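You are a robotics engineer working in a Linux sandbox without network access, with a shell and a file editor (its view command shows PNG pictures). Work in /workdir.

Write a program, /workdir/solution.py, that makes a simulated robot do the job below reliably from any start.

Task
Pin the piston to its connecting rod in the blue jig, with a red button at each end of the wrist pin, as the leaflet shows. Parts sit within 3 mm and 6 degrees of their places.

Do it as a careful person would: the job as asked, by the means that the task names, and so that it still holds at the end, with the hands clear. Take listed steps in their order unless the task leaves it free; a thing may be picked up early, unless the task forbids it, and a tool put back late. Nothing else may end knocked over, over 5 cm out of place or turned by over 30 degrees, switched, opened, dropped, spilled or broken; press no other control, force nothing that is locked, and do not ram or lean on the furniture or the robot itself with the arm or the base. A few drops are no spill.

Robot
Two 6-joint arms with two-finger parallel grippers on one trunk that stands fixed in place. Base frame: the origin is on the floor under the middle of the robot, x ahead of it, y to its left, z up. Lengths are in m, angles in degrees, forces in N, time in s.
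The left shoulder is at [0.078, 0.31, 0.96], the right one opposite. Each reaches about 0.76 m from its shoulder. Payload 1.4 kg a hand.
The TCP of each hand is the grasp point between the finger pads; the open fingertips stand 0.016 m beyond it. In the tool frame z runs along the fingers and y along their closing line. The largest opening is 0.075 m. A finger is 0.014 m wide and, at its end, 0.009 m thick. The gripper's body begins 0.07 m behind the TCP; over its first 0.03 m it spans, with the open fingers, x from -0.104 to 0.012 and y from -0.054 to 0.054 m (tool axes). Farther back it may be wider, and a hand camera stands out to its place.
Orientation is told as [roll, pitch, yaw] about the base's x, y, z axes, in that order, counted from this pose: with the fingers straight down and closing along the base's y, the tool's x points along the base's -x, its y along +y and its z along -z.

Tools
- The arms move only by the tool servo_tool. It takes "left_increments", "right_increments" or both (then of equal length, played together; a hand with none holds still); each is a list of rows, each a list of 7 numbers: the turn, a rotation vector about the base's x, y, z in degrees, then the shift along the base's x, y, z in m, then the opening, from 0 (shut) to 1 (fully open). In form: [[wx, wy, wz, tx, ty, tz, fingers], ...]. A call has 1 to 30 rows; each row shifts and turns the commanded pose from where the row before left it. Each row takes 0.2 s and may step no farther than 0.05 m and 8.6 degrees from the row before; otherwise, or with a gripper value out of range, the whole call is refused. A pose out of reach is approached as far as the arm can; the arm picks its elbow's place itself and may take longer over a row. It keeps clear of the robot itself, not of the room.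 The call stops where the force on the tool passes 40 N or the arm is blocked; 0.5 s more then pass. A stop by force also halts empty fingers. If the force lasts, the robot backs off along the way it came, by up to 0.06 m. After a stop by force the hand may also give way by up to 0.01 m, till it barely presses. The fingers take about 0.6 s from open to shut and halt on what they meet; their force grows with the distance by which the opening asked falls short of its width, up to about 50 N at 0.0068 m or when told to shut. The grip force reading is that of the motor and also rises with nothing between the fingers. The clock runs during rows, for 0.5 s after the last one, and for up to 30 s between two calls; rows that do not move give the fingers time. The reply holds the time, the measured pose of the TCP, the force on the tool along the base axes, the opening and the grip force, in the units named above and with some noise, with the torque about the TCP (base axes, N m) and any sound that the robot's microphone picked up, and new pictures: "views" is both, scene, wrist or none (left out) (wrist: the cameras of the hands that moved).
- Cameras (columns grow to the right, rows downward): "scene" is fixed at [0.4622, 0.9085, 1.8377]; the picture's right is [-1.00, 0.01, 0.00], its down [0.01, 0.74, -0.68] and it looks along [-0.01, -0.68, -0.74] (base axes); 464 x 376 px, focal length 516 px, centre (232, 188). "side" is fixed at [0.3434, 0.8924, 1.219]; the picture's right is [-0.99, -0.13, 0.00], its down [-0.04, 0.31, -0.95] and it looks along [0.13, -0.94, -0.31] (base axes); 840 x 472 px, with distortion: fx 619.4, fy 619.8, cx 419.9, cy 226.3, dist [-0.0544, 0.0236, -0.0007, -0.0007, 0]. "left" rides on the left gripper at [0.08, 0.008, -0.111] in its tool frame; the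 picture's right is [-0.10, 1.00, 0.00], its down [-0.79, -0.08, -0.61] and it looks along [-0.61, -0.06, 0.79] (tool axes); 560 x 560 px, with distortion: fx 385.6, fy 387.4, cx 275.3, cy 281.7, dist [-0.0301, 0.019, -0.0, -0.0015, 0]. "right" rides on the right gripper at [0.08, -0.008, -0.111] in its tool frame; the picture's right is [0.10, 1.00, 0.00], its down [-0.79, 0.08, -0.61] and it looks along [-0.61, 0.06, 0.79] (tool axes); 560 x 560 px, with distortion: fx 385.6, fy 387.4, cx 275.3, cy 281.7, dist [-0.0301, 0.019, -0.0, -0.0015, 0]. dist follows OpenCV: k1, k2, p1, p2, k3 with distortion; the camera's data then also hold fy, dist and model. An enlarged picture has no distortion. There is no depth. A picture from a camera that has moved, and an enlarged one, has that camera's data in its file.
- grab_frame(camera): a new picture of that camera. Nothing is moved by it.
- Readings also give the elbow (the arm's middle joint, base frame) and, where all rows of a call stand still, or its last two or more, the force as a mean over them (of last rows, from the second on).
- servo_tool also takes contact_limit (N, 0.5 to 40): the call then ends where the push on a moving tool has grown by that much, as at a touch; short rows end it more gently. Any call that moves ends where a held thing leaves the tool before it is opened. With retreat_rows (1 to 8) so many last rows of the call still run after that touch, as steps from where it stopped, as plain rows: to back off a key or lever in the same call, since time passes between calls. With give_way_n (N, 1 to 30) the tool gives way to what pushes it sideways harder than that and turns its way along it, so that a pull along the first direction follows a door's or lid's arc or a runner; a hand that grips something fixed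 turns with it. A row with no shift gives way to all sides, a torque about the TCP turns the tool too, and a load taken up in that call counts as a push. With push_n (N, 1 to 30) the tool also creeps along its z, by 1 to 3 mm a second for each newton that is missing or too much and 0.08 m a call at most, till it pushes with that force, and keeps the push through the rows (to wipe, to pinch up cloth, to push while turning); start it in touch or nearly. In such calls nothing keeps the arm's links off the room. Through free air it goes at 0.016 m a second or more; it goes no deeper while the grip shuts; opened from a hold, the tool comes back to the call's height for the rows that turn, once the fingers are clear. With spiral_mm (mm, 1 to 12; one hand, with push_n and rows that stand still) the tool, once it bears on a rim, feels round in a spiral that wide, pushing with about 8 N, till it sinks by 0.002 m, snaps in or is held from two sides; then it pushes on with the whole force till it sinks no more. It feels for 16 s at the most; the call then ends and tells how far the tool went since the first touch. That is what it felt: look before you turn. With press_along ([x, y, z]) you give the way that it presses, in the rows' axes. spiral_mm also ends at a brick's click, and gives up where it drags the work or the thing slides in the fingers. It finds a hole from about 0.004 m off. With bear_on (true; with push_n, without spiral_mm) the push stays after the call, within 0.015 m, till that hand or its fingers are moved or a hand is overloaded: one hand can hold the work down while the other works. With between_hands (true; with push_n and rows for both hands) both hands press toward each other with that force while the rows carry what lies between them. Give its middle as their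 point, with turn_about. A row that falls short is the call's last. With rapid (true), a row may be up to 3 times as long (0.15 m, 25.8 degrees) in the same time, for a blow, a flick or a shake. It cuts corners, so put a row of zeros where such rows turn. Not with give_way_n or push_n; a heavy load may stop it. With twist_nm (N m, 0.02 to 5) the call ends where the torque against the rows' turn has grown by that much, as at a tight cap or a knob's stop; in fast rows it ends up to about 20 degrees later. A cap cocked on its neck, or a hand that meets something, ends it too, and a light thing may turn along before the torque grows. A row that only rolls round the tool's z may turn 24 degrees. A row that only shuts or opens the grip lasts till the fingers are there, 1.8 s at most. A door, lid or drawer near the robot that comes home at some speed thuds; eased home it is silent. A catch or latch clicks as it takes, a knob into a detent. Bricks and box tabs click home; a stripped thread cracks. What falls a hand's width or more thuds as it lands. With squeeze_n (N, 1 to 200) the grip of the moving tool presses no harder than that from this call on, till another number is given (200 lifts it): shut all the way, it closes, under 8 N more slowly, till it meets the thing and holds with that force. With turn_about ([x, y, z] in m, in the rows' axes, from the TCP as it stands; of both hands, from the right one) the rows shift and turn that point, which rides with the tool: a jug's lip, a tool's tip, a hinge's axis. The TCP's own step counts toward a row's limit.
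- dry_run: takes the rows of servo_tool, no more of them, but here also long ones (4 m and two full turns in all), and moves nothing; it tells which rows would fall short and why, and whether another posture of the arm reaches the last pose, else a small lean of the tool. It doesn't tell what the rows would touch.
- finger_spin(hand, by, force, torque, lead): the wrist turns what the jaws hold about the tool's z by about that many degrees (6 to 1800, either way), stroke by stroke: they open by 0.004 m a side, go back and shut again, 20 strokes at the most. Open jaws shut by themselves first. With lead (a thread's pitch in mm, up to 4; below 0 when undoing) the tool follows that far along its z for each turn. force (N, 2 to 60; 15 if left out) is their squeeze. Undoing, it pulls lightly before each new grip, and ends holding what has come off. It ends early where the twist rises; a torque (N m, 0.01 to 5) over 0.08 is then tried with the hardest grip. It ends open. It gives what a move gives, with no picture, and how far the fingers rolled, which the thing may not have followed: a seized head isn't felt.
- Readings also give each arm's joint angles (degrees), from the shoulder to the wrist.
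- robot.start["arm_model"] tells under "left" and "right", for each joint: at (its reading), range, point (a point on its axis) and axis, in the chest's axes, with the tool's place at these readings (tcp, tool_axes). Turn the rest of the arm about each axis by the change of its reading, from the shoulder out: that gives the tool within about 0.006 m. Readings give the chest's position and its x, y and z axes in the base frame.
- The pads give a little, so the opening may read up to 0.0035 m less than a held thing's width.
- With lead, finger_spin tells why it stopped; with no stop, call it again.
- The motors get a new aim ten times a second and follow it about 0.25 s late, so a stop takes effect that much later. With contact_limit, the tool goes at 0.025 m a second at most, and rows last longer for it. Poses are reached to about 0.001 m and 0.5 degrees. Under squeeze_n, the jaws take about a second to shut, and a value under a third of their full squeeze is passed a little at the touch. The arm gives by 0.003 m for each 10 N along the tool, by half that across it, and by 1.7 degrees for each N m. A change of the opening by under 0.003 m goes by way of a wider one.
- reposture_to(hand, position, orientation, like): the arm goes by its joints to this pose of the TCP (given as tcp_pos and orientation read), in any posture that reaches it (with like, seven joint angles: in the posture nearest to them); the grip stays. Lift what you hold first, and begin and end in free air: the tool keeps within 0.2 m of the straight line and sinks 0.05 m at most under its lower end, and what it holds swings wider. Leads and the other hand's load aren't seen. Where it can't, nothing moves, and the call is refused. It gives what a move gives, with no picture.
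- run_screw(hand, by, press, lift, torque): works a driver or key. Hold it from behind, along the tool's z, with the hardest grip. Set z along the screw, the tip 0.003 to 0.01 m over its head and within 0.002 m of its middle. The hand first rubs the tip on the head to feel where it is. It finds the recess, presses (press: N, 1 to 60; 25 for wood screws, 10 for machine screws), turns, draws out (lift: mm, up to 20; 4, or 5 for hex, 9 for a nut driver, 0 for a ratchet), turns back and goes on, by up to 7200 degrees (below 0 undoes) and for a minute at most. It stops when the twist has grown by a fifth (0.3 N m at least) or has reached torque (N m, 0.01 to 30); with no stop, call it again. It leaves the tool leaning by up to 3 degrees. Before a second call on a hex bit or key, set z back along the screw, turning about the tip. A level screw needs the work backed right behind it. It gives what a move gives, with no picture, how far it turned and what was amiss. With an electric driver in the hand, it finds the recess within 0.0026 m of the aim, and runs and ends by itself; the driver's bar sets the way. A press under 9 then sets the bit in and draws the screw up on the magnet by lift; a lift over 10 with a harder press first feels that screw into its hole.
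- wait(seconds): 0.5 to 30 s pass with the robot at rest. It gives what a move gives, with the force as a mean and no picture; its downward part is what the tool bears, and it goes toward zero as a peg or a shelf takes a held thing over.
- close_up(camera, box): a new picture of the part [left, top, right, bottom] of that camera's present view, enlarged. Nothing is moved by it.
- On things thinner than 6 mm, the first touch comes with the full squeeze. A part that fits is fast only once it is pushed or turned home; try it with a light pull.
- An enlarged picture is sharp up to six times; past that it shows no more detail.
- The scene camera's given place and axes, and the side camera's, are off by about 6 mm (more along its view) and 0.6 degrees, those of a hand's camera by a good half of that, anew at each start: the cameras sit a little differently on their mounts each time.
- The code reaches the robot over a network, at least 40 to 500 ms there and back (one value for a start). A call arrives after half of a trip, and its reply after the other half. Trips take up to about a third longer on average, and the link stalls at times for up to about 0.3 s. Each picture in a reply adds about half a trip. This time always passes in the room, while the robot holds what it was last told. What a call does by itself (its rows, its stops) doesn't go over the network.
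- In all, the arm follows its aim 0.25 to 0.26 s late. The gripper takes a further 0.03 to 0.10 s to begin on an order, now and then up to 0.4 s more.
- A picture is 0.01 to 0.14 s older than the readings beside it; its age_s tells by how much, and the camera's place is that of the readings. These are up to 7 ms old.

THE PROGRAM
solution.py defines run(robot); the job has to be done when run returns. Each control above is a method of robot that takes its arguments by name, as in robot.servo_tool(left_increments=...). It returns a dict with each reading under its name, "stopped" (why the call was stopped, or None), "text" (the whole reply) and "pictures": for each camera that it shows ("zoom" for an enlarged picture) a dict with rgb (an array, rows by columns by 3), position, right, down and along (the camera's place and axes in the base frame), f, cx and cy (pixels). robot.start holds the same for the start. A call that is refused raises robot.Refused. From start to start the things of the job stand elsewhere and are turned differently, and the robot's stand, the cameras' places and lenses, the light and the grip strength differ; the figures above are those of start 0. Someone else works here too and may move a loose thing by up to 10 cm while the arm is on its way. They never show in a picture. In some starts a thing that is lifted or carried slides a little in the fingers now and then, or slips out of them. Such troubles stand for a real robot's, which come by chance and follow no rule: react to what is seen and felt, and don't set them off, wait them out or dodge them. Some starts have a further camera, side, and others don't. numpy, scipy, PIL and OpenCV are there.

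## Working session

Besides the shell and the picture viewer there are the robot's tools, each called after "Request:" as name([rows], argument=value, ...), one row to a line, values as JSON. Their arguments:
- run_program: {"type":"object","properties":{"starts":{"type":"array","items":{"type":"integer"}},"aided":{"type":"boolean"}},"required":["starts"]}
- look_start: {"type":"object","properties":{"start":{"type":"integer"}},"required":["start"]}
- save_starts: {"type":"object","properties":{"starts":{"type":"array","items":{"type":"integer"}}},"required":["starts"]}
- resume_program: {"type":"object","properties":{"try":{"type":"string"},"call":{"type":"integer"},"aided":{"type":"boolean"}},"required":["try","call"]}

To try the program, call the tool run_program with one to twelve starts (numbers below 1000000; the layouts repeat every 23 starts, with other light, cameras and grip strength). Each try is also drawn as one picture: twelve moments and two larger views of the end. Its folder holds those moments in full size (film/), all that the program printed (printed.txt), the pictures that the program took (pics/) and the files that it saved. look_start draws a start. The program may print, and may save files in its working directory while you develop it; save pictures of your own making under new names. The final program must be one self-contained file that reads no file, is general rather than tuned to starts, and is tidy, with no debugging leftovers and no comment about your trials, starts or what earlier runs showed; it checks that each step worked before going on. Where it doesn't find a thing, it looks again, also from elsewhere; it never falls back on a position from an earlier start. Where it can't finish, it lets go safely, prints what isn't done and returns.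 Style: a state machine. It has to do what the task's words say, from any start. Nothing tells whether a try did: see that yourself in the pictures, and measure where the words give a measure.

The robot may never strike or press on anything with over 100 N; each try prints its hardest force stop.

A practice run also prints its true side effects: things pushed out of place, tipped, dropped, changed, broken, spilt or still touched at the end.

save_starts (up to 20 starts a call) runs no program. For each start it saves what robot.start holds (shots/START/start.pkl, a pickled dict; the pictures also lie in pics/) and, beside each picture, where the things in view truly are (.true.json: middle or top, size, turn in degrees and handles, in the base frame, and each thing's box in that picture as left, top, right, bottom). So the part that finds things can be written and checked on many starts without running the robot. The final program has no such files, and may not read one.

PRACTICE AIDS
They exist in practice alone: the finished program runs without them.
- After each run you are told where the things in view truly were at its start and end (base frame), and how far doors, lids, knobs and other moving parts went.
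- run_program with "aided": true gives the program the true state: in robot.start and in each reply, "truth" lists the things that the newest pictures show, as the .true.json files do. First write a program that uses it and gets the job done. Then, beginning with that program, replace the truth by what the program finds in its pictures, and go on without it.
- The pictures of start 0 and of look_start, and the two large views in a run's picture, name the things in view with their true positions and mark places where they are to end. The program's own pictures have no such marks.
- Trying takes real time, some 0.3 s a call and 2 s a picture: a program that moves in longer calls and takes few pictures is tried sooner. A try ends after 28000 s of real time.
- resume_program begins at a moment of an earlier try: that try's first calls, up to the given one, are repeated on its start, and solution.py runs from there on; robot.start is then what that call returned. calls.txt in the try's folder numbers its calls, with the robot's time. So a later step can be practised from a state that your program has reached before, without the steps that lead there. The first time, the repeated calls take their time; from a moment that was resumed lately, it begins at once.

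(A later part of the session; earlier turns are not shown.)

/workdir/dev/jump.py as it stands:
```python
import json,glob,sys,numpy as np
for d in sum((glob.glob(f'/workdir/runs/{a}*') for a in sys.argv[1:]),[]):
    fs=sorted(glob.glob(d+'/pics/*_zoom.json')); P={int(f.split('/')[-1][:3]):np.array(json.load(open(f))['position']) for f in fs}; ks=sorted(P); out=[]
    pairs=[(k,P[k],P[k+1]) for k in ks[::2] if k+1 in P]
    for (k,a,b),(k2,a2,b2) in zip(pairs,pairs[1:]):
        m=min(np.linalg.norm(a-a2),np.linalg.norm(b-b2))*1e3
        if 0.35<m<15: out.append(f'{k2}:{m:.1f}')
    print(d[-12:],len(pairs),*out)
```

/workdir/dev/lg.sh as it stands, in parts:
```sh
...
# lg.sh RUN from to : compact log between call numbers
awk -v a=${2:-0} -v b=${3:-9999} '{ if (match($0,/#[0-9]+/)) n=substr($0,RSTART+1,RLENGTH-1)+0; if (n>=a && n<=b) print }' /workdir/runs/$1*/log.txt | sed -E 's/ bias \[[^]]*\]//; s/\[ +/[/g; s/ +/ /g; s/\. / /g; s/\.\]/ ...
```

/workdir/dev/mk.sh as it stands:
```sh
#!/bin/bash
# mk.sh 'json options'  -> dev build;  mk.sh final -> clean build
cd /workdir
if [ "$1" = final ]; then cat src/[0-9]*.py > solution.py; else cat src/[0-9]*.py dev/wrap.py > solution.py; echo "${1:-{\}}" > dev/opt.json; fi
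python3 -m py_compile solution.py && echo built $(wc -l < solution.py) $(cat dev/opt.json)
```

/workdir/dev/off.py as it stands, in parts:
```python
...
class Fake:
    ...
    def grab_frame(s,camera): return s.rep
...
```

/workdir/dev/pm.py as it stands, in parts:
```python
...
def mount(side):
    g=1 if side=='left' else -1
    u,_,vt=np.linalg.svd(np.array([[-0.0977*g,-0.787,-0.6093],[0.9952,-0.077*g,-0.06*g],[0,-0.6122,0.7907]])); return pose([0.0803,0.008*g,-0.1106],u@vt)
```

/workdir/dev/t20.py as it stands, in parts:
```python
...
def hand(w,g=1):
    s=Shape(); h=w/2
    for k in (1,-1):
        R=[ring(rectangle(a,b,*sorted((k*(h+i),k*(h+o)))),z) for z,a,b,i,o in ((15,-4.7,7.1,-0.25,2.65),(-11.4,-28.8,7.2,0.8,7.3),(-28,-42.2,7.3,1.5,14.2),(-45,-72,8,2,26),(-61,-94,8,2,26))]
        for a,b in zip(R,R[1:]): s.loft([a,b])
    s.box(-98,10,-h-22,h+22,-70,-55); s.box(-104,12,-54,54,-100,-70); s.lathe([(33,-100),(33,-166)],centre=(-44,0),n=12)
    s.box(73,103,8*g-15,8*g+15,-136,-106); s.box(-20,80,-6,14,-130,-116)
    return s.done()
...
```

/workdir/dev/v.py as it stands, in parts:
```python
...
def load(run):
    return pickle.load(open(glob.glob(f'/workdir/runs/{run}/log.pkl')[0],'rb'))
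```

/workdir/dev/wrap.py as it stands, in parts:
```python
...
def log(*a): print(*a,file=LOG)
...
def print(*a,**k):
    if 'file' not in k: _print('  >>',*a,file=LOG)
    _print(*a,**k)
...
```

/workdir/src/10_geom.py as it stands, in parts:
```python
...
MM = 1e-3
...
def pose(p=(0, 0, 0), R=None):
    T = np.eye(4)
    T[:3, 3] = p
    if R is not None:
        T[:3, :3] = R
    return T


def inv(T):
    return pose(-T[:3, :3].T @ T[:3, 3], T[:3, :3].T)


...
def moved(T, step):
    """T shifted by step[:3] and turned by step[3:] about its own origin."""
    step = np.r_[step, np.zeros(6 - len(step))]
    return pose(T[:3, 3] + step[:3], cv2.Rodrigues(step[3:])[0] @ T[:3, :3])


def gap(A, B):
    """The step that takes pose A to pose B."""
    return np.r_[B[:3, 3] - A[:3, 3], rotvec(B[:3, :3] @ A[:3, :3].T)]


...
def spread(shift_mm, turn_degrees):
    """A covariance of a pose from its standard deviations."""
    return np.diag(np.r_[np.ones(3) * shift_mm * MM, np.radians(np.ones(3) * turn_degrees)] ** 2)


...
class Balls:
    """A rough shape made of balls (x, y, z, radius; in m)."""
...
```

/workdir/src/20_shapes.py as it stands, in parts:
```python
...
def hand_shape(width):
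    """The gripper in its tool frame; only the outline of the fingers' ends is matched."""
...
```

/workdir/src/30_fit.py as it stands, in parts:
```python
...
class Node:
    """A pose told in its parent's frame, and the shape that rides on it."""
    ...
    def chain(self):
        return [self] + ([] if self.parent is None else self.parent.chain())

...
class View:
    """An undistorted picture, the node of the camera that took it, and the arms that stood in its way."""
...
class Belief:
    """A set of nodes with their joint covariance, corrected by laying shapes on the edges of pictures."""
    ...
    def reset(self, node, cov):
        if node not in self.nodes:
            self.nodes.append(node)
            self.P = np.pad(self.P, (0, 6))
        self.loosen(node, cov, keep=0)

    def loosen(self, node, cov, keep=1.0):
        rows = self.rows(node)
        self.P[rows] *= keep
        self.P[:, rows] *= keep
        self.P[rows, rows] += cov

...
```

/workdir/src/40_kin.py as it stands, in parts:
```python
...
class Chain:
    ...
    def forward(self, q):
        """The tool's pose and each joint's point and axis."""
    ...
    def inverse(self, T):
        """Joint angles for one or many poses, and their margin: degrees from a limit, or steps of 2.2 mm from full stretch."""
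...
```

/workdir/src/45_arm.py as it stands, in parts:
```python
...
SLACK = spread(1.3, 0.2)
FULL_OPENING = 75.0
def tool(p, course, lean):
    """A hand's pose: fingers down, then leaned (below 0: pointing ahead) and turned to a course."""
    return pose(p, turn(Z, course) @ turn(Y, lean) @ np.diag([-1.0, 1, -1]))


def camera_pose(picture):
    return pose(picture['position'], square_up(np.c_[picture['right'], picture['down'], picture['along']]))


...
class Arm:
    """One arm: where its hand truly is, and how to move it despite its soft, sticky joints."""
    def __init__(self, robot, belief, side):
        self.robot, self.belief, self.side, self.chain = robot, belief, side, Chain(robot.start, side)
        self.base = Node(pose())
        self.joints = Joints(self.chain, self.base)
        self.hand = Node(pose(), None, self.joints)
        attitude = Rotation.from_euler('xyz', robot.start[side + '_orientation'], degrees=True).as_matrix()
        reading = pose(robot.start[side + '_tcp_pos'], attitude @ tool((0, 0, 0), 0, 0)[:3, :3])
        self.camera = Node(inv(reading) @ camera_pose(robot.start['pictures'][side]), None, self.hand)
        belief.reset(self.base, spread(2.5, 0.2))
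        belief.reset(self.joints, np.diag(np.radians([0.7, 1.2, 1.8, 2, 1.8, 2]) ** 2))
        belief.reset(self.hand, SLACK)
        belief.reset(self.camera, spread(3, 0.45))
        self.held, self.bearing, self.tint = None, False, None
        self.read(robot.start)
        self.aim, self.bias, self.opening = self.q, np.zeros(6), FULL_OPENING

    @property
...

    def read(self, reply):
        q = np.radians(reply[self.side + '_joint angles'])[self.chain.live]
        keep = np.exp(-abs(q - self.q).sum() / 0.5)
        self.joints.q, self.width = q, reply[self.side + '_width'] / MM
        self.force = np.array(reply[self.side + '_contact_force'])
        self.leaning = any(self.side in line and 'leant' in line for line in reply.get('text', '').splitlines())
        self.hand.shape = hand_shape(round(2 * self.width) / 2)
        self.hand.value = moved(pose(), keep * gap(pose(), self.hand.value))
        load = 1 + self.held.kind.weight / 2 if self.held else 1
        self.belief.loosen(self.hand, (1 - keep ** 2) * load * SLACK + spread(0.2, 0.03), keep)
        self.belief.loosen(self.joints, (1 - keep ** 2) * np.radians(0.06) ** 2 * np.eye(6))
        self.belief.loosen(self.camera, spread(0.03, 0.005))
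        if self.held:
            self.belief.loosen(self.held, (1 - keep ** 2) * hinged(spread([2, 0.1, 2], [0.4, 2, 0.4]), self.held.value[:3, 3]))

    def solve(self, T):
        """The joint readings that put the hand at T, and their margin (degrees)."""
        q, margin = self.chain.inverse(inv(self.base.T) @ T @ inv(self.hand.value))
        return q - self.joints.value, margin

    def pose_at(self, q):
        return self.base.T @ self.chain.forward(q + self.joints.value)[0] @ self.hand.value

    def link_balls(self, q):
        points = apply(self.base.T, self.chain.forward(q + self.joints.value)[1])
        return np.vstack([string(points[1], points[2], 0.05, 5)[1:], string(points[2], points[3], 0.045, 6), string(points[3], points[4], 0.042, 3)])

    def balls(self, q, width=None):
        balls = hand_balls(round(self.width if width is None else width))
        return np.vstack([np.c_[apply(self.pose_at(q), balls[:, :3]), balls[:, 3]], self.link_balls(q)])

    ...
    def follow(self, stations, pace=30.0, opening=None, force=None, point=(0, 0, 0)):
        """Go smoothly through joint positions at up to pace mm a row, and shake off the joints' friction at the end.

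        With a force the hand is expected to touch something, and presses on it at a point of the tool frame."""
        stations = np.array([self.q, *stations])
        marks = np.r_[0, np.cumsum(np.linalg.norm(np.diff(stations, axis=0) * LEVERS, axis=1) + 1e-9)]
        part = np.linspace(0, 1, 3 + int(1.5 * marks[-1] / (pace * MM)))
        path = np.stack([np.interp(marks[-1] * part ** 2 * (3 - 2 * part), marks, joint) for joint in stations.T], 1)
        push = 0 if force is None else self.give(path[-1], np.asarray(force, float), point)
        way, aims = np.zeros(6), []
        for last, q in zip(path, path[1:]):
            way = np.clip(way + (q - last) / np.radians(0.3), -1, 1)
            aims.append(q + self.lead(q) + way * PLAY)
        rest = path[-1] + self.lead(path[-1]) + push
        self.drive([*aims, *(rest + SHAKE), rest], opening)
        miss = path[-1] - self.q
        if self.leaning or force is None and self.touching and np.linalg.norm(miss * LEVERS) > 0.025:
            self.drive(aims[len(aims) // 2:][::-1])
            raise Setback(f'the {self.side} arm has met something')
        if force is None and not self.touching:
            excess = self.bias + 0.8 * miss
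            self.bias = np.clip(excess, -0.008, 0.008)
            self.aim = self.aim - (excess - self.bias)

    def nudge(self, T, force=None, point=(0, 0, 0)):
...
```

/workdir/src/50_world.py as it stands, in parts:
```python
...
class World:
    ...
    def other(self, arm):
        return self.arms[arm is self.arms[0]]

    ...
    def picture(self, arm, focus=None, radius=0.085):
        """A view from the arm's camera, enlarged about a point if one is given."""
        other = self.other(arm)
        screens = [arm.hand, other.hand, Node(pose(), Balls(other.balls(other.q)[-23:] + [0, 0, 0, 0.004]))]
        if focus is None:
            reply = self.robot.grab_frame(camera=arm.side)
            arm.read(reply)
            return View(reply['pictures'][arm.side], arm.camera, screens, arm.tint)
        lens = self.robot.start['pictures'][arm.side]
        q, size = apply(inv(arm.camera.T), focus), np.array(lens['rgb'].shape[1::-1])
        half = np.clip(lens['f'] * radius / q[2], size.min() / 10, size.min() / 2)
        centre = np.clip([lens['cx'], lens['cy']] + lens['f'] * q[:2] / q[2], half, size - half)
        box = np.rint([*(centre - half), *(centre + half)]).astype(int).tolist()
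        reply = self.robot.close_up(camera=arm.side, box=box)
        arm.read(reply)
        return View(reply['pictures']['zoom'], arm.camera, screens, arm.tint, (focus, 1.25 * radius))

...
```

```bash
cd /workdir && python3 dev/jump.py 034; python3 - <<'EOF'
import json,glob,numpy as np
np.set_printoptions(precision=1,suppress=True,linewidth=200)
fs=sorted(glob.glob('runs/034_start124/pics/*_zoom.json'))
for f in fs[:24]:
    j=json.load(open(f)); print(f[-14:],np.array(j['position'])*1e3,np.array(j['along'])*1e3,j.get('age_s'))
EOF
```

```text
034_start137 45 201:2.3 217:1.3 262:1.6 324:0.9
034_start119 68 84:0.4 91:1.1 148:7.4 159:5.8 338:0.9 368:0.4 371:2.3 383:0.9 483:0.8
034_start132 40 97:1.4 126:10.6 237:0.7 289:0.4 301:1.6
034_start124 43 105:0.6 194:1.0 212:2.4 265:2.1 341:1.0
/082_zoom.json [502.1 100.1 843.8] [ 812.9 -551.3 -188.1] 0.045
/084_zoom.json [ 381.9 -211.4  900.4] [ 667.9  735.4 -114.1] 0.049
/086_zoom.json [503.3 102.4 811. ] [ 816.2 -552.3 -169.5] 0.047
/087_zoom.json [ 381.9 -211.3  900.5] [ 667.8  735.6 -113.9] 0.037
/090_zoom.json [501.6 100.6 813.2] [ 816.5 -552.9 -166.6] 0.023
/091_zoom.json [ 381.9 -211.4  900.6] [ 667.9  735.5 -113.7] 0.043
/093_zoom.json [502.5 102.6 803.7] [ 819.2 -552.3 -154.8] 0.043
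/094_zoom.json [ 382.  -211.3  900.6] [ 667.9  735.6 -113.4] 0.029
/096_zoom.json [502.8 102.9 794.7] [ 818.8 -551.3 -160. ] 0.018
/097_zoom.json [ 382.  -211.3  900.7] [ 667.8  735.7 -113.2] 0.038
/100_zoom.json [501.8 101.9 787.8] [ 819.5 -554.6 -144.5] 0.045
/101_zoom.json [ 382.1 -211.2  900.8] [ 667.8  735.7 -112.9] 0.038
/105_zoom.json [487.5 111.7 836.6] [ 818.8 -556.6 -140.1] 0.025
/106_zoom.json [ 382.  -211.6  900.4] [ 668.7  735.  -112.8] 0.022
/135_zoom.json [479.4  44.5 889.3] [995.1 -68.7 -70.2] 0.042
/136_zoom.json [ 406.5 -333.5  945.4] [ 452.8  885.7 -102.7] 0.032
/139_zoom.json [479.4  43.  860.5] [995.5 -71.6 -61.5] 0.041
/140_zoom.json [ 406.4 -333.4  945.5] [ 452.7  885.8 -102.7] 0.028
/142_zoom.json [479.2  43.6 861.3] [996.3 -63.4 -57.9] 0.022
/143_zoom.json [ 406.4 -333.4  945.5] [ 452.6  885.8 -102.6] 0.052
/145_zoom.json [480.   43.1 855. ] [996.5 -66.8 -50.1] 0.041
/146_zoom.json [ 406.4 -333.4  945.5] [ 452.6  885.8 -102.6] 0.027
/148_zoom.json [479.8  43.3 855. ] [996.4 -68.  -51.1] 0.03
/149_zoom.json [ 406.4 -333.4  945.5] [ 452.5  885.9 -102.6] 0.03
```

```bash
cd /workdir && python3 - <<'EOF'
import sys; sys.path.insert(0,'dev'); from ed import sub
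sub('src/45_arm.py',
"""        attitude = Rotation.from_euler('xyz', robot.start[side + '_orientation'], degrees=True).as_matrix()
        reading = pose(robot.start[side + '_tcp_pos'], attitude @ tool((0, 0, 0), 0, 0)[:3, :3])
        self.camera = Node(inv(reading) @ camera_pose(robot.start['pictures'][side]), None, self.hand)
        belief.reset(self.base""","""        self.camera = Node(pose(), None, self.hand)
        belief.reset(self.base""",
"""        self.held, self.bearing, self.tint = None, False, None
        self.read(robot.start)
        self.aim, self.bias, self.opening = self.q, np.zeros(6), FULL_OPENING
""","""        self.held, self.bearing, self.tint, self.mount, self.samples = None, False, None, pose(), 0
        self.read(robot.start)
        self.read_picture(robot.start['pictures'][side])
        self.camera.value = self.mount
        self.aim, self.bias, self.opening = self.q, np.zeros(6), FULL_OPENING
""",
"""    def read(self, reply):
        q = np.radians(reply[self.side + '_joint angles'])[self.chain.live]
        keep = np.exp(-abs(q - self.q).sum() / 0.5)
        self.joints.q, self.width = q, reply[self.side + '_width'] / MM
        self.force = np.array(reply[self.side + '_contact_force'])
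        self.leaning = any(self.side in line and 'leant' in line for line in reply.get('text', '').splitlines())
        self.hand.shape = hand_shape(round(2 * self.width) / 2)
        self.hand.value""","""    def read(self, reply):
        self.width, self.force = reply[self.side + '_width'] / MM, np.array(reply[self.side + '_contact_force'])
        self.leaning = any(self.side in line and 'leant' in line for line in reply.get('text', '').splitlines())
        self.hand.shape = hand_shape(round(2 * self.width) / 2)
        self.fresh, self.free = True, False
        self.arrive(np.radians(reply[self.side + '_joint angles'])[self.chain.live])

    def read_picture(self, picture):
        \"\"\"The camera's place in a picture tells the joints' positions with less noise than their readings.\"\"\"
        camera = camera_pose(picture)
        if self.fresh:
            self.fresh, self.samples = False, self.samples + 1
            self.mount = moved(self.mount, gap(self.mount, inv(self.chain.forward(self.q)[0]) @ camera) / self.samples)
        q = self.chain.inverse(camera @ inv(self.mount))[0]
        self.learn(self.q - q)
        self.arrive(q)

    def learn(self, miss):
        \"\"\"Let the aim lead the joints by more where they have stayed short of it in free air.\"\"\"
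        if self.free:
            excess = self.bias + 0.8 * miss
            self.bias = np.clip(excess, -0.008, 0.008)
            self.aim = self.aim - (excess - self.bias)

    def arrive(self, q):
        \"\"\"The farther the joints have gone, the less is known of how the arm and its load hang.\"\"\"
        keep, self.joints.q = np.exp(-abs(q - self.q).sum() / 0.5), q
        self.hand.value""",
"""        if force is None and not self.touching:
            excess = self.bias + 0.8 * miss
            self.bias = np.clip(excess, -0.008, 0.008)
            self.aim = self.aim - (excess - self.bias)
""","""        self.free = force is None and not self.touching
        self.learn(miss)
""",
"self.belief.loosen(self.hand, (1 - keep ** 2) * load * SLACK + spread(0.2, 0.03), keep)",
"self.belief.loosen(self.hand, (1 - keep ** 2) * load * SLACK + spread(0.15, 0.025), keep)")
sub('src/50_world.py',
"""        screens = [arm.hand, other.hand, Node(pose(), Balls(other.balls(other.q)[-23:] + [0, 0, 0, 0.004]))]
        if focus is None:
            reply = self.robot.grab_frame(camera=arm.side)
            arm.read(reply)
            return View(reply['pictures'][arm.side], arm.camera, screens, arm.tint)
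""","""        screens = [arm.hand, other.hand, Node(pose(), Balls(other.balls(other.q)[-23:] + [0, 0, 0, 0.004]))]
        if focus is None:
            picture = self.robot.grab_frame(camera=arm.side)['pictures'][arm.side]
            arm.read_picture(picture)
            return View(picture, arm.camera, screens, arm.tint)
""",
"""        reply = self.robot.close_up(camera=arm.side, box=box)
        arm.read(reply)
        return View(reply['pictures']['zoom'], arm.camera""","""        picture = self.robot.close_up(camera=arm.side, box=box)['pictures']['zoom']
        arm.read_picture(picture)
        return View(picture, arm.camera""")
EOF
cat > dev/u17.py <<'EOF'
import pickle,glob,sys,json
sys.path.insert(0,'dev')
from v import *
np.set_printoptions(precision=2,suppress=True,linewidth=200)
U6=np.array([1e3,1e3,1e3,57.3,57.3,57.3])
class R: pass
for run in ('015_start92','015_start95','015_start97'):
    d=pickle.load(open(f'runs/{run}/log.pkl','rb'))
    start,shots=(d[0],d[1]) if isinstance(d,(list,tuple)) else (d['start'],d['shots'])
    r=R(); r.start=start
    for side,k in (('left',0),('right',1)):
        a=Arm(r,Belief(),side)
        for s in shots:
            if s[0]!=side: continue
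            a.read(s[3+k]); q=a.q; a.read_picture(s[5]['pictures'][side])
        print(side,a.samples,a.mount[:3,3]*1e3,a.mount[:3,2],np.degrees(a.q-q),a.camera.value[:3,3]*1e3)
j=json.load(open('runs/034_start124/pics/082_zoom.json')); print(j)
EOF
export OMP_NUM_THREADS=1; python3 dev/u17.py; ls runs/034_start124/pics | head -70 | tail -12
```

```text
left 5 [  80.46    7.03 -109.49] [-0.61 -0.06  0.79] [-0.04  0.08 -0.1   0.1  -0.04  0.01] [  80.46    6.58 -108.92]
right 5 [  80.11   -8.35 -110.52] [-0.61  0.06  0.79] [ 0.33 -0.02  0.04 -0.03 -0.02  0.34] [  80.83   -9.05 -110.97]
left 5 [  79.94    8.36 -109.8 ] [-0.61 -0.06  0.79] [ 0.29  0.2  -0.28  0.08  0.1   0.21] [  79.55    8.8  -110.46]
right 5 [  80.51   -8.02 -111.5 ] [-0.61  0.06  0.79] [-0.12 -0.09 -0.06 -0.03 -0.02 -0.23] [  81.19   -7.28 -112.14]
left 5 [  81.29    6.78 -109.49] [-0.61 -0.06  0.79] [ 0.28 -0.25  0.27 -0.03  0.04  0.21] [  81.56    7.36 -110.05]
right 5 [  81.92   -7.31 -110.49] [-0.61  0.06  0.79] [-0.04 -0.19 -0.03  0.25 -0.02  0.  ] [  82.98   -6.86 -110.64]
{'position': [0.5021, 0.1001, 0.8438], 'right': [0.5699, 0.8195, 0.0609], 'down': [0.1206, -0.1567, 0.9803], 'along': [0.8129, -0.5513, -0.1881], 'f': 488.2, 'cx': 269.6, 'cy': 360.7, 'age_s': 0.045}
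097_zoom.json
097_zoom.png
100_zoom.json
100_zoom.png
101_zoom.json
101_zoom.png
105_zoom.json
105_zoom.png
106_zoom.json
106_zoom.png
114_left.json
114_left.png
```

```bash
cd /workdir && dev/mk.sh '{"setbacks":6,"minutes":100}'
```

```text
built 2162 {"setbacks":6,"minutes":100}
```

Request:
run_program(starts=[138,140,143,144,150,154], aided=true)

```text
start 138: the program ran to its end; ended at 1172 s after 348 calls; force stops 0; side effects: none; picture: runs/036_start138/film.png
truly, at the start (base frame, m): red pin button middle [0.375, 0.039, 0.739], turned 112.0 degrees; forged piston middle [0.497, 0.095, 0.784], turned -2.0 degrees; bushed connecting rod middle [0.496, -0.314, 0.742], turned 162.0 degrees; steel wrist pin middle [0.465, 0.005, 0.769], turned 90.0 degrees; red pin button middle [0.387, -0.009, 0.739], turned -99.0 degrees; scrap tray middle [0.475, 0.38, 0.744], turned -90.0 degrees
truly, at the end (base frame, m): red pin button middle [0.614, 0.025, 0.835], turned 49.0 degrees; forged piston middle [0.614, 0.033, 0.795], turned -90.0 degrees; bushed connecting rod middle [0.614, -0.057, 0.794], turned -90.0 degrees; steel wrist pin middle [0.615, 0.025, 0.795], turned 132.0 degrees; red pin button middle [0.614, 0.025, 0.754], turned -158.0 degrees; scrap tray middle [0.475, 0.38, 0.744], turned -90.0 degrees
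The piston is pinned to its rod, with a button at each end.

start 140: the program ran to its end; ended at 1193 s after 406 calls; force stops 0; side effects: none; picture: runs/036_start140/film.png
truly, at the start (base frame, m): red pin button middle [0.409, 0.08, 0.739], turned -90.0 degrees; forged piston middle [0.439, 0.295, 0.781], turned 23.0 degrees; bushed connecting rod middle [0.537, -0.305, 0.742], turned -43.0 degrees; steel wrist pin middle [0.561, 0.122, 0.761], turned 3.0 degrees; red pin button middle [0.448, -0.077, 0.743], turned -38.0 degrees; scrap tray middle [0.475, 0.392, 0.744], turned -93.0 degrees
truly, at the end (base frame, m): red pin button middle [0.614, 0.025, 0.754], turned -68.0 degrees; forged piston middle [0.614, 0.033, 0.795], turned -91.0 degrees; bushed connecting rod middle [0.614, -0.058, 0.794], turned -90.0 degrees; steel wrist pin middle [0.614, 0.025, 0.795], turned 43.0 degrees; red pin button middle [0.614, 0.025, 0.835], turned -9.0 degrees; scrap tray middle [0.475, 0.392, 0.744], turned -93.0 degrees; black cover nut middle [0.557, 0.527, 0.827], turned -90.0 degrees; black cover nut middle [0.592, 0.527, 0.827], turned -90.0 degrees
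Setback: the button has moved.
Setback: the piston does not sit right.
The piston is pinned to its rod, with a button at each end.

start 143: the program ran to its end; ended at 1403 s after 415 calls; force stops 0; side effects: none; picture: runs/036_start143/film.png
truly, at the start (base frame, m): red pin button middle [0.306, 0.039, 0.739], turned 116.0 degrees; forged piston middle [0.428, 0.379, 0.759], turned 143.0 degrees; bushed connecting rod middle [0.451, -0.224, 0.742], turned 1.0 degrees; steel wrist pin middle [0.345, 0.065, 0.742], turned -104.0 degrees; red pin button middle [0.358, -0.085, 0.739], turned 52.0 degrees; scrap tray middle [0.346, 0.473, 0.744], turned -160.0 degrees
truly, at the end (base frame, m): red pin button middle [0.564, 0.074, 0.835], turned 142.0 degrees; forged piston middle [0.564, 0.083, 0.795], turned -90.0 degrees; bushed connecting rod middle [0.564, -0.008, 0.794], turned -90.0 degrees; steel wrist pin middle [0.564, 0.074, 0.795], turned -180.0 degrees; red pin button middle [0.564, 0.075, 0.754], turned -10.0 degrees; scrap tray middle [0.346, 0.473, 0.744], turned -160.0 degrees; black cover nut middle [0.507, 0.577, 0.827], turned -90.0 degrees; black cover nut middle [0.542, 0.577, 0.827], turned -90.0 degrees; rusty gear middle [0.575, 0.47, 0.764], turned -90.0 degrees; gear carton middle [0.575, 0.47, 0.74], turned -90.0 degrees; gold pump cover middle [0.525, 0.62, 0.814], turned -90.0 degrees
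Setback: the left arm was stopped: stopped in row 15 (left hand): the held thing left the tool; the commanded pose is now the measured one.
Setback: the pin is not where it was expected.
The piston is pinned to its rod, with a button at each end.

start 144: the program ran to its end; ended at 1645 s after 596 calls; force stops 0; side effects: none; picture: runs/036_start144/film.png
truly, at the start (base frame, m): red pin button middle [0.318, 0.053, 0.739], turned -87.0 degrees; forged piston middle [0.499, 0.211, 0.784], turned 48.0 degrees; bushed connecting rod middle [0.404, -0.198, 0.742], turned -103.0 degrees; steel wrist pin middle [0.475, 0.1, 0.761], turned -19.0 degrees; red pin button middle [0.372, 0.026, 0.741], turned 88.0 degrees; black cover nut middle [0.507, 0.527, 0.827], turned -90.0 degrees; scrap tray middle [0.425, 0.38, 0.744], turned -90.0 degrees; black cover nut middle [0.542, 0.527, 0.827], turned -90.0 degrees; gold pump cover middle [0.525, 0.57, 0.814], turned -90.0 degrees; black cover nut middle [0.525, 0.616, 0.827], turned -90.0 degrees; blue gear housing middle [0.525, 0.57, 0.792], turned -90.0 degrees; rusty gear middle [0.575, 0.42, 0.764], turned -90.0 degrees; gear carton middle [0.575, 0.42, 0.74], turned -90.0 degrees
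truly, at the end (base frame, m): red pin button middle [0.564, 0.025, 0.754], turned -46.0 degrees; forged piston middle [0.564, 0.033, 0.795], turned -91.0 degrees; bushed connecting rod middle [0.564, -0.058, 0.794], turned -90.0 degrees; steel wrist pin middle [0.564, 0.024, 0.795], turned 47.0 degrees; red pin button middle [0.564, 0.024, 0.835], turned -73.0 degrees; scrap tray middle [0.425, 0.38, 0.744], turned -90.0 degrees; black cover nut middle [0.507, 0.527, 0.827], turned -90.0 degrees; black cover nut middle [0.542, 0.527, 0.827], turned -90.0 degrees; gold pump cover middle [0.525, 0.57, 0.814], turned -90.0 degrees; rusty gear middle [0.575, 0.42, 0.764], turned -90.0 degrees; blue gear housing middle [0.525, 0.57, 0.792], turned -90.0 degrees; gear carton middle [0.575, 0.42, 0.74], turned -90.0 degrees; black cover nut middle [0.525, 0.616, 0.827], turned -90.0 degrees
Setback: the button has moved.
Setback: the piston did not find its way in.
Setback: the rod does not sit right.
Setback: the button did not find its way in.
The piston is pinned to its rod, with a button at each end.

start 150: the program ran to its end; ended at 1149 s after 272 calls; force stops 0; side effects: none; picture: runs/036_start150/film.png
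truly, at the start (base frame, m): red pin button middle [0.362, 0.197, 0.739], turned -117.0 degrees; forged piston middle [0.586, 0.22, 0.781], turned 82.0 degrees; bushed connecting rod middle [0.369, -0.124, 0.742], turned -24.0 degrees; steel wrist pin middle [0.359, 0.039, 0.761], turned -90.0 degrees; red pin button middle [0.448, -0.004, 0.739], turned 125.0 degrees; scrap tray middle [0.425, 0.48, 0.744], turned -90.0 degrees; rusty gear middle [0.575, 0.52, 0.764], turned -90.0 degrees
truly, at the end (base frame, m): red pin button middle [0.565, 0.125, 0.754], turned -26.0 degrees; forged piston middle [0.586, 0.22, 0.781], turned 82.0 degrees; bushed connecting rod middle [0.369, -0.124, 0.742], turned -24.0 degrees; steel wrist pin middle [0.359, 0.039, 0.761], turned -90.0 degrees; red pin button middle [0.448, -0.004, 0.739], turned 125.0 degrees; scrap tray middle [0.425, 0.48, 0.744], turned -90.0 degrees; black cover nut middle [0.507, 0.627, 0.827], turned -90.0 degrees
Setback: no piston was found.
Setback: no piston was found.
Setback: no piston was found.
Setback: the right arm was stopped: out of reach.
Setback: no piston was found.
Setback: no piston was found.

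start 154: the program ran to its end; ended at 1030 s after 328 calls; force stops 0; side effects: none; picture: runs/036_start154/film.png
truly, at the start (base frame, m): red pin button middle [0.462, 0.147, 0.741], turned -3.0 degrees; forged piston middle [0.465, 0.209, 0.791], turned -90.0 degrees; bushed connecting rod middle [0.521, -0.313, 0.742], turned -24.0 degrees; steel wrist pin middle [0.483, 0.058, 0.769], turned -37.0 degrees; red pin button middle [0.456, -0.151, 0.739], turned 69.0 degrees; scrap tray middle [0.475, 0.43, 0.744], turned -90.0 degrees
truly, at the end (base frame, m): red pin button middle [0.615, 0.075, 0.835], turned 117.0 degrees; forged piston middle [0.614, 0.083, 0.795], turned -89.0 degrees; bushed connecting rod middle [0.614, -0.008, 0.794], turned -90.0 degrees; steel wrist pin middle [0.615, 0.074, 0.795], turned 1.0 degrees; red pin button middle [0.614, 0.075, 0.754], turned 90.0 degrees; scrap tray middle [0.475, 0.43, 0.744], turned -90.0 degrees; black cover nut middle [0.557, 0.577, 0.827], turned -90.0 degrees
The piston is pinned to its rod, with a button at each end.
```

```bash
cd /workdir; for s in 150 144 140 143; do echo "#### $s"; grep -E "^==|>>|!!|TEXT|LOST|route|stock" runs/036_start$s/log.txt | sed -E 's/ err \[.*//' | cut -c1-260 | head -110; done; grep -E "python|Mem :" /tmp/top.log | sed -n 40,70p
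```

```text
#### 150
== survey #0 t=0 cpu=1 step 0
  stock 277s jig [567.2 133.7 729.6] up0; strip [418.2 112.2 730.6] up0; rod [299.6 -85.9 738.4] up0; cradle [415.8 256.1 729.8] up0; button [452.8   3.7 737.2] up3; button [363.8 202.9 737.7] up2; pin [363.1  45.6 759.1] up1;
== survey #38 t=141 cpu=106 step 0
  stock 27s jig [564.5 134.4 729.5] up0; strip [415.5 112.8 730.8] up0; rod [297.2 -85.4 738.4] up0; cradle [413.3 257.  729.7] up0; button [450.2   4.4 737.1] up3; button [361.2 203.6 737.5] up2; pin [360.6  46.2 759. ] up0;
== choose #72 t=303 cpu=133 step 0
== fetch #72 t=303 cpu=133 step 0
  route 1.0s l w23 (0.36 0.21 lean 24 to -103)->(0.56 0.14 lean 25 to -29)
== carry #82 t=366 cpu=136 step 0
  route 1.6s l w22 (0.36 0.20 lean 25 to -107)->(0.56 0.14 lean 25 to -14)
== present #83 t=366 cpu=139 step 0
== enter #95 t=411 cpu=144 step 0
== lower #101 t=422 cpu=145 step 0
== check #107 t=439 cpu=146 step 0
== choose #109 t=439 cpu=147 step 1
  >> Setback: no piston was found.
== recover #109 t=439 cpu=147 step 1
== survey #110 t=446 cpu=147 step 1
  stock 33s jig [564.2 135.6 729.5] up0; strip [415.3 113.8 730.9] up0; rod [296.9 -84.4 738.9] up0; cradle [412.9 258.1 729.7] up0; button [450.    5.4 737.2] up2; button [563.9 136.2 753.8] up2; pin [360.4  47.3 759.2] up0;
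== choose #148 t=594 cpu=183 step 1
  >> Setback: no piston was found.
== recover #148 t=594 cpu=183 step 1
== survey #148 t=594 cpu=183 step 1
  stock 27s jig [563.6 135.6 729.5] up0; strip [414.7 113.7 730.9] up0; rod [296.5 -84.6 738.8] up0; cradle [412.3 258.  729.7] up0; button [449.5   5.4 737.2] up2; button [563.4 136.2 753.8] up3; pin [359.9  47.1 759.2] up0;
== choose #180 t=748 cpu=212 step 1
  >> Setback: no piston was found.
== recover #180 t=748 cpu=212 step 1
== survey #180 t=748 cpu=212 step 1
   TEXT 204 right hand out of reach, approached as far as the arm can: row 1 (row 1: joint 4 at its end (1 is at the shoulder); short by 0.0 m and 0.0 degrees)
  >> Setback: the right arm was stopped: out of reach.
== recover #204 t=859 cpu=213 step 1
== survey #204 t=859 cpu=213 step 1
  stock 31s jig [563.6 135.6 729.5] up0; strip [414.7 113.7 730.9] up0; rod [296.5 -84.6 738.8] up0; cradle [412.2 257.9 729.6] up0; button [449.5   5.4 737.2] up3; button [563.4 136.3 753.9] up3; pin [359.8  47.1 759.2] up0;
== choose #240 t=995 cpu=245 step 1
  >> Setback: no piston was found.
== recover #240 t=995 cpu=245 step 1
== survey #240 t=995 cpu=245 step 1
  stock 28s jig [563.  135.7 729.5] up0; strip [414.1 113.7 730.9] up0; rod [296.1 -84.6 738.8] up0; cradle [411.7 258.  729.6] up0; button [449.    5.5 737.2] up3; button [562.8 136.5 753.9] up4; pin [359.3  47.1 759.1] up0;
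== choose #272 t=1149 cpu=272 step 1
  >> Setback: no piston was found.
== recover #272 t=1149 cpu=272 step 1
#### 144
== survey #0 t=0 cpu=1 step 0
  stock 272s jig [568.1  21.9 729.5] up0; strip [418.4   2.8 730.7] up0; rod [ 426.  -119.1  739.9] up1; piston [509.  214.5 781.9] up11; cradle [418.8 147.5 729.8] up0; button [322.   51.3 736.5] up5; button [375.3  24.  739.9] up87; pin [478.7  97.7 760.5] u
== choose #38 t=137 cpu=99 step 0
== fetch #38 t=137 cpu=99 step 0
  route 1.1s l w23 (0.32 0.05 lean 40 to -48)->(0.57 0.02 lean 35 to -30)
  >> Setback: the button has moved.
== recover #41 t=181 cpu=102 step 0
== choose #41 t=181 cpu=102 step 0
== fetch #41 t=181 cpu=102 step 0
  route 1.5s l w23 (0.32 -0.04 lean 37 to -59)->(0.56 0.02 lean 35 to -30)
== carry #50 t=213 cpu=105 step 0
  route 0.8s l w21 (0.32 -0.04 lean 35 to -59)->(0.56 0.02 lean 35 to -30)
== present #51 t=213 cpu=107 step 0
== enter #63 t=253 cpu=111 step 0
== lower #75 t=273 cpu=114 step 0
== check #81 t=289 cpu=115 step 0
== choose #83 t=289 cpu=116 step 1
== fetch #83 t=289 cpu=116 step 1
  route 1.1s l w57 (0.50 0.21 lean 14 to -74)->(0.33 -0.06 lean 20 to -90) | r w57 (0.33 -0.06 lean 50 to 90)->(0.56 0.03 lean 50 to -0)
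== carry #94 t=336 cpu=119 step 1
  route 1.6s l w57 (0.51 0.21 lean 14 to -76)->(0.33 -0.06 lean 20 to -91) | r w57 (0.33 -0.06 lean 50 to 90)->(0.56 0.03 lean 50 to 0)
== park #95 t=336 cpu=122 step 1
== fetch #107 t=379 cpu=124 step 1
  route 1.1s r w57 (0.33 -0.06 lean 50 to 91)->(0.56 0.03 lean 50 to 0)
== carry #120 t=431 cpu=128 step 1
  route 1.0s r w57 (0.33 -0.06 lean 50 to 92)->(0.56 0.03 lean 49 to -0)
== present #121 t=431 cpu=130 step 1
== enter #134 t=477 cpu=134 step 1
  >> Setback: the piston did not find its way in.
== recover #188 t=570 cpu=152 step 1
== carry #190 t=578 cpu=152 step 1
  route 1.0s r w57 (0.56 0.03 lean 50 to 0)->(0.56 0.03 lean 50 to -0)
== present #191 t=578 cpu=153 step 1
== enter #200 t=596 cpu=157 step 1
== lower #230 t=648 cpu=166 step 1
== check #236 t=665 cpu=166 step 1
== choose #238 t=665 cpu=167 step 2
== fetch #238 t=665 cpu=167 step 2
  route 0.4s r w25 (0.40 -0.21 lean 50 to 77)->(0.56 -0.07 lean 50 to 90)
== carry #249 t=710 cpu=169 step 2
  route 0.4s r w25 (0.40 -0.21 lean 51 to 77)->(0.56 -0.07 lean 51 to 89)
== present #250 t=710 cpu=170 step 2
== slide #266 t=762 cpu=175 step 2
== centre #287 t=798 cpu=182 step 2
== check #302 t=827 cpu=185 step 2
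  >> Setback: the rod does not sit right.
== recover #304 t=827 cpu=186 step 2
== choose #305 t=834 cpu=186 step 2
== fetch #305 t=834 cpu=186 step 2
  route 0.4s r w25 (0.56 -0.08 lean 50 to 91)->(0.57 -0.07 lean 50 to 90)
== centre #317 t=862 cpu=189 step 2
== check #356 t=932 cpu=201 step 2
== choose #358 t=932 cpu=202 step 3
== fetch #358 t=932 cpu=202 step 3
  route 1.2s l w23 (0.48 0.10 lean 35 to -113)->(0.56 0.02 lean 35 to -30)
== carry #373 t=1003 cpu=209 step 3
  route 0.5s l w22 (0.48 0.10 lean 33 to -112)->(0.56 0.02 lean 34 to -42)
== present #374 t=1003 cpu=210 step 3
== enter #389 t=1060 cpu=216 step 3
== lower #398 t=1076 cpu=219 step 3
== check #407 t=1101 cpu=221 step 3
== choose #409 t=1101 cpu=223 step 4
== fetch #409 t=1101 cpu=223 step 4
  route 2.4s l w23 (0.36 0.02 lean 46 to -3)->(0.56 0.02 lean 45 to 29 back)
== carry #426 t=1171 cpu=233 step 4
  route 0.9s l w22 (0.36 0.03 lean 43 to -5)->(0.56 0.02 lean 38 to 30 back)
== present #427 t=1171 cpu=234 step 4
== enter #443 t=1234 cpu=241 step 4
  >> Setback: the button did not find its way in.
== recover #515 t=1364 cpu=262 step 4
== carry #518 t=1376 cpu=263 step 4
  route 4.7s l w22 (0.55 0.01 lean 48 to 27 back)->(0.33 -0.05 lean 25 to 22 back) | l w23 (0.33 -0.04 lean 50 to -124)->(0.56 0.02 lean 35 to -31)
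== park #519 t=1376 cpu=268 step 4
== fetch #533 t=1431 cpu=270 step 4
  route 1.5s l w23 (0.32 -0.05 lean 27 to 25)->(0.56 0.02 lean 35 to -31)
== carry #545 t=1479 cpu=275 step 4
  route 1.4s l w21 (0.32 -0.05 lean 36 to 29)->(0.56 0.02 lean 33 to -32)
== present #546 t=1479 cpu=277 step 4
== enter #563 t=1553 cpu=286 step 4
== lower #572 t=1569 cpu=289 step 4
== check #575 t=1580 cpu=289 step 4
== push #577 t=1580 cpu=291 step 4
== check #590 t=1618 cpu=292 step 4
== choose #592 t=1618 cpu=294 step 5
== finish #592 t=1618 cpu=294 step 5
== report #596 t=1645 cpu=294 step 5
  >> The piston is pinned to its rod, with a button at each end.
#### 140
== survey #0 t=0 cpu=2 step 0
  stock 287s jig [616.9  33.  729.6] up0; strip [467.8  10.8 730.4] up0; rod [ 484.2 -241.1  738.6] up1; piston [444.2 304.7 779.3] up90; cradle [465.2 156.5 730. ] up0; button [410.7  85.3 736.5] up4; button [451.6 -71.2 739.9] up25; pin [561.1 129.7 760.5] u
== choose #38 t=138 cpu=102 step 0
== fetch #38 t=138 cpu=102 step 0
  route 3.3s l w23 (0.40 0.09 lean 49 to -15)->(0.61 0.03 lean 45 to 1)
  >> Setback: the button has moved.
== recover #42 t=184 cpu=106 step 0
== choose #42 t=184 cpu=106 step 0
== fetch #42 t=184 cpu=106 step 0
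  route 1.3s l w23 (0.34 0.07 lean 45 to -29)->(0.61 0.03 lean 45 to 1)
== carry #52 t=221 cpu=109 step 0
  route 0.8s l w21 (0.34 0.07 lean 46 to -29)->(0.61 0.03 lean 44 to 1)
== present #53 t=221 cpu=110 step 0
== enter #66 t=265 cpu=114 step 0
== lower #72 t=275 cpu=115 step 0
== check #78 t=291 cpu=116 step 0
== choose #80 t=291 cpu=117 step 1
== fetch #80 t=291 cpu=117 step 1
  route 1.1s l w57 (0.44 0.27 lean 30 to 113 back)->(0.38 -0.02 lean 60 to -90) | r w57 (0.38 -0.02 lean 60 to 90)->(0.61 0.04 lean 60 to 1)
== carry #93 t=351 cpu=121 step 1
  route 0.9s l w57 (0.45 0.27 lean 30 to 114 back)->(0.38 -0.02 lean 60 to -90) | r w57 (0.38 -0.02 lean 60 to 90)->(0.61 0.04 lean 60 to 1)
== park #94 t=351 cpu=122 step 1
== fetch #107 t=403 cpu=127 step 1
  route 1.1s r w57 (0.38 -0.02 lean 60 to 91)->(0.61 0.04 lean 60 to 1)
== carry #120 t=456 cpu=131 step 1
  route 0.8s r w57 (0.38 -0.02 lean 60 to 92)->(0.61 0.04 lean 60 to 1)
== present #121 t=456 cpu=132 step 1
== enter #134 t=499 cpu=138 step 1
== lower #188 t=591 cpu=157 step 1
== check #194 t=608 cpu=158 step 1
  >> Setback: the piston does not sit right.
== recover #196 t=608 cpu=159 step 1
== choose #197 t=615 cpu=159 step 1
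== fetch #197 t=615 cpu=159 step 1
  route 1.1s l w57 (0.61 0.04 lean 50 to 1)->(0.61 0.04 lean 50 to 1)
== carry #212 t=672 cpu=163 step 1
  route 1.0s l w57 (0.61 0.04 lean 50 to 2)->(0.61 0.04 lean 50 to 1)
== present #213 t=672 cpu=165 step 1
== enter #223 t=695 cpu=168 step 1
== lower #232 t=710 cpu=170 step 1
== check #238 t=727 cpu=171 step 1
== choose #240 t=727 cpu=172 step 2
== fetch #240 t=727 cpu=172 step 2
  route 0.3s r w50 (0.56 -0.38 lean 41 to 47)->(0.57 -0.12 lean 40 to 1)
== carry #249 t=757 cpu=173 step 2
  route 0.2s r w52 (0.56 -0.37 lean 40 to 47)->(0.57 -0.12 lean 42 to -1)
== present #250 t=757 cpu=174 step 2
== slide #265 t=810 cpu=179 step 2
== centre #283 t=842 cpu=185 step 2
== check #301 t=876 cpu=189 step 2
== choose #303 t=876 cpu=190 step 3
== fetch #303 t=876 cpu=190 step 3
  route 0.8s l w23 (0.55 0.14 lean 45 to -73)->(0.61 0.04 lean 45 to -44)
== carry #312 t=909 cpu=193 step 3
  route 0.8s l w22 (0.56 0.14 lean 43 to -72)->(0.60 0.04 lean 48 to -43)
== present #313 t=909 cpu=194 step 3
== enter #325 t=942 cpu=198 step 3
== lower #331 t=952 cpu=199 step 3
== check #343 t=982 cpu=203 step 3
== choose #345 t=982 cpu=206 step 4
== fetch #345 t=982 cpu=206 step 4
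  route 1.7s l w23 (0.45 -0.07 lean 22 to -59)->(0.61 0.04 lean 45 to -29)
== carry #361 t=1052 cpu=212 step 4
  route 1.0s l w22 (0.45 -0.07 lean 23 to -61)->(0.61 0.04 lean 46 to -44)
== present #362 t=1052 cpu=213 step 4
== enter #377 t=1108 cpu=218 step 4
== lower #383 t=1119 cpu=220 step 4
== check #386 t=1130 cpu=220 step 4
== push #388 t=1130 cpu=222 step 4
== check #400 t=1166 cpu=224 step 4
== choose #402 t=1166 cpu=226 step 5
== finish #402 t=1166 cpu=226 step 5
== report #406 t=1193 cpu=227 step 5
  >> The piston is pinned to its rod, with a button at each end.
#### 143
== survey #0 t=0 cpu=2 step 0
  stock 289s jig [557.   80.5 729.6] up0; strip [407.8  58.3 730.7] up0; rod [ 365.8 -222.4  738.7] up1; piston [414.6 381.4 766.7] up90; cradle [405.6 202.8 729.8] up0; button [300.   40.  736.4] up4; button [353.4 -82.  736.5] up3; pin [339.3  67.7 735.5] up
== choose #38 t=136 cpu=103 step 0
== fetch #38 t=136 cpu=103 step 0
  route 3.6s l w23 (0.35 -0.08 lean 28 to 13)->(0.56 0.08 lean 25 to -29)
== carry #50 t=206 cpu=106 step 0
  route 1.5s l w22 (0.35 -0.08 lean 26 to 13)->(0.55 0.08 lean 25 to -44)
== present #51 t=206 cpu=108 step 0
== enter #66 t=267 cpu=114 step 0
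== lower #72 t=277 cpu=115 step 0
== check #78 t=293 cpu=116 step 0
== choose #80 t=293 cpu=117 step 1
== fetch #80 t=293 cpu=117 step 1
  route 1.4s l w38 (0.45 0.35 lean 20 to 137 back)->(0.56 0.25 lean 70 to 30) | l w57 (0.58 0.26 lean 30 to -60)->(0.55 0.09 lean 30 to 1)
   !! 93 stopped in row 15 (left hand): the held thing left the tool; the commanded pose is now the measured one None
   TEXT 93 stopped in row 15 (left hand): the held thing left the tool; the commanded pose is now the measured one
  >> Setback: the left arm was stopped: stopped in row 15 (left hand): the held thing left the tool; the commanded pose is now the measured one.
== recover #93 t=351 cpu=122 step 1
== survey #95 t=358 cpu=122 step 1
  stock 31s jig [553.1  80.5 729.6] up0; strip [404.1  58.2 730.8] up0; rod [ 362.4 -222.7  740.1] up0; cradle [401.5 202.5 729.6] up0; button [296.1  39.7 737.1] up4; button [552.8  81.2 753.8] up4; pin [335.2  67.6 736.1] up90; piston [415.3 381.  766.1] up9
== choose #129 t=488 cpu=155 step 1
== fetch #129 t=488 cpu=155 step 1
  route 1.7s l w38 (0.45 0.35 lean 20 to 134 back)->(0.56 0.25 lean 70 to 30) | l w57 (0.58 0.26 lean 30 to -60)->(0.55 0.09 lean 30 to 1)
== carry #139 t=553 cpu=158 step 1
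  route 1.4s l w38 (0.45 0.35 lean 21 to 136 back)->(0.56 0.25 lean 70 to 30) | l w57 (0.58 0.26 lean 30 to -60)->(0.55 0.09 lean 30 to 1)
== park #140 t=553 cpu=160 step 1
== fetch #153 t=604 cpu=164 step 1
  route 1.2s l w57 (0.57 0.26 lean 30 to -55)->(0.55 0.09 lean 30 to 1)
== carry #163 t=644 cpu=167 step 1
  route 1.2s l w56 (0.57 0.26 lean 30 to -57)->(0.55 0.09 lean 30 to 1)
== present #164 t=644 cpu=169 step 1
== enter #179 t=701 cpu=174 step 1
== lower #191 t=720 cpu=178 step 1
== check #197 t=737 cpu=179 step 1
== choose #199 t=737 cpu=180 step 2
== fetch #199 t=737 cpu=180 step 2
  route 0.4s r w50 (0.51 -0.26 lean 40 to 92)->(0.51 -0.07 lean 40 to 1)
== carry #210 t=782 cpu=183 step 2
  route 0.3s r w51 (0.52 -0.26 lean 40 to 92)->(0.51 -0.07 lean 40 to 2)
== present #211 t=782 cpu=183 step 2
== slide #230 t=849 cpu=190 step 2
== centre #251 t=884 cpu=196 step 2
== check #260 t=905 cpu=198 step 2
== choose #262 t=905 cpu=199 step 3
== fetch #262 t=905 cpu=199 step 3
  route 24.0s l w23 (0.35 0.07 lean 5 to -104 back)->(0.34 -0.05 lean 0 to -30 back) | l w23 (0.34 -0.05 lean 25 to -120 back)->(0.55 0.09 lean 65 to -74)
== carry #275 t=975 cpu=225 step 3
  route 7.3s l w22 (0.35 0.06 lean 5 to -80)->(0.34 -0.06 lean 0 to -105 back) | l w23 (0.34 -0.05 lean 25 to -120 back)->(0.55 0.09 lean 65 to -59)
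== park #276 t=975 cpu=232 step 3
== fetch #287 t=1022 cpu=234 step 3
  route 1.7s l w23 (0.34 -0.04 lean 23 to -119 back)->(0.55 0.09 lean 65 to -74)
== carry #296 t=1053 cpu=238 step 3
  route 0.9s l w22 (0.34 -0.05 lean 22 to -123 back)->(0.55 0.09 lean 65 to -74)
== present #297 t=1053 cpu=239 step 3
== enter #323 t=1138 cpu=256 step 3
  look #326 4.2s rod0.82/0.2 pin0.57/1.3 pis0.80/1.1 LOST ['pin']
  >> Setback: the pin is not where it was expected.
== recover #326 t=1145 cpu=261 step 3
== carry #328 t=1156 cpu=261 step 3
  route 0.7s l w22 (0.55 0.10 lean 68 to -76)->(0.55 0.09 lean 64 to -74)
== present #329 t=1156 cpu=262 step 3
== enter #340 t=1187 cpu=265 step 3
== lower #346 t=1197 cpu=267 step 3
== check #355 t=1221 cpu=270 step 3
== choose #357 t=1221 cpu=272 step 4
== fetch #357 t=1221 cpu=272 step 4
  route 2.2s l w23 (0.29 0.04 lean 26 to -55)->(0.55 0.08 lean 25 to -29)
== carry #371 t=1278 cpu=277 step 4
  route 1.4s l w22 (0.29 0.04 lean 26 to -55)->(0.55 0.08 lean 25 to -28)
== present #372 t=1278 cpu=279 step 4
== enter #386 t=1322 cpu=284 step 4
== lower #392 t=1333 cpu=286 step 4
== check #395 t=1344 cpu=286 step 4
== push #397 t=1344 cpu=288 step 4
== check #409 t=1378 cpu=289 step 4
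== choose #411 t=1378 cpu=291 step 5
== finish #411 t=1378 cpu=291 step 5
== report #415 t=1403 cpu=291 step 5
  >> The piston is pinned to its rod, with a button at each end.
 8053 agent     20   0  510196 204492  52976 R  31.4   5.0   0:19.79 python3.13
 8062 agent     20   0  445748 139352  52640 R  31.4   3.4   0:05.54 python3.13
 8037 agent     20   0  511928 205976  52792 R  26.9   5.0   0:22.03 python3.13
 8058 agent     20   0   19152  15532   8752 S   4.5   0.4   0:00.95 python3.13
MiB Mem :   3987.3 total,   2534.0 free,   1235.4 used,    442.6 buff/cache     
 8032 agent     20   0  519676 214044  52888 R  28.0   5.2   0:32.37 python3.13
 8037 agent     20   0  518340 212524  52792 R  28.0   5.2   0:31.84 python3.13
 8040 agent     20   0  516796 211196  52904 R  28.0   5.2   0:32.02 python3.13
 8053 agent     20   0  519140 213552  52976 R  28.0   5.2   0:29.72 python3.13
 8062 agent     20   0  471444 165640  52876 R  28.0   4.1   0:15.45 python3.13
 8071 agent     20   0  456628 150736  52696 R  28.0   3.7   0:14.71 python3.13
  433 root      20   0   63108  46000   5024 S   4.0   1.1   7:34.43 python3.13
MiB Mem :   3987.3 total,   2428.4 free,   1341.2 used,    442.4 buff/cache     
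 8032 agent     20   0  531036 218456  52888 R  30.7   5.4   0:42.17 python3.13
 8062 agent     20   0  519460 213868  52940 R  30.7   5.2   0:25.26 python3.13
 8037 agent     20   0  523564 218000  52792 R  26.9   5.3   0:41.78 python3.13
 8040 agent     20   0  522900 209496  52904 R  26.9   5.1   0:41.98 python3.13
 8053 agent     20   0  515396 209956  52976 R  26.9   5.1   0:39.53 python3.13
 8071 agent     20   0  520084 214452  52996 R  26.9   5.3   0:24.64 python3.13
MiB Mem :   3987.3 total,   2361.1 free,   1417.4 used,    433.6 buff/cache     
 8032 agent     20   0  534528 228400  52888 R  27.6   5.6   0:52.04 python3.13
 8037 agent     20   0  519652 214104  52792 R  27.6   5.2   0:51.66 python3.13
 8040 agent     20   0  525496 219296  52904 R  27.6   5.4   0:51.77 python3.13
 8053 agent     20   0  525736 220348  52976 R  24.2   5.4   0:49.33 python3.13
 8062 agent     20   0  519460 213964  52940 R  24.2   5.2   0:35.13 python3.13
 8071 agent     20   0  515976 210476  52996 R  24.2   5.2   0:34.45 python3.13
MiB Mem :   3987.3 total,   2346.9 free,   1432.6 used,    432.6 buff/cache     
 8040 agent     20   0  514800 209472  52904 R  30.3   5.1   1:01.53 python3.13
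 8053 agent     20   0  536560 231192  52976 R  30.3   5.7   0:59.08 python3.13
 8062 agent     20   0  528528 223272  52940 R  30.3   5.5   0:45.04 python3.13
 8071 agent     20   0  531456 211860  52996 R  30.3   5.2   0:44.24 python3.13
```

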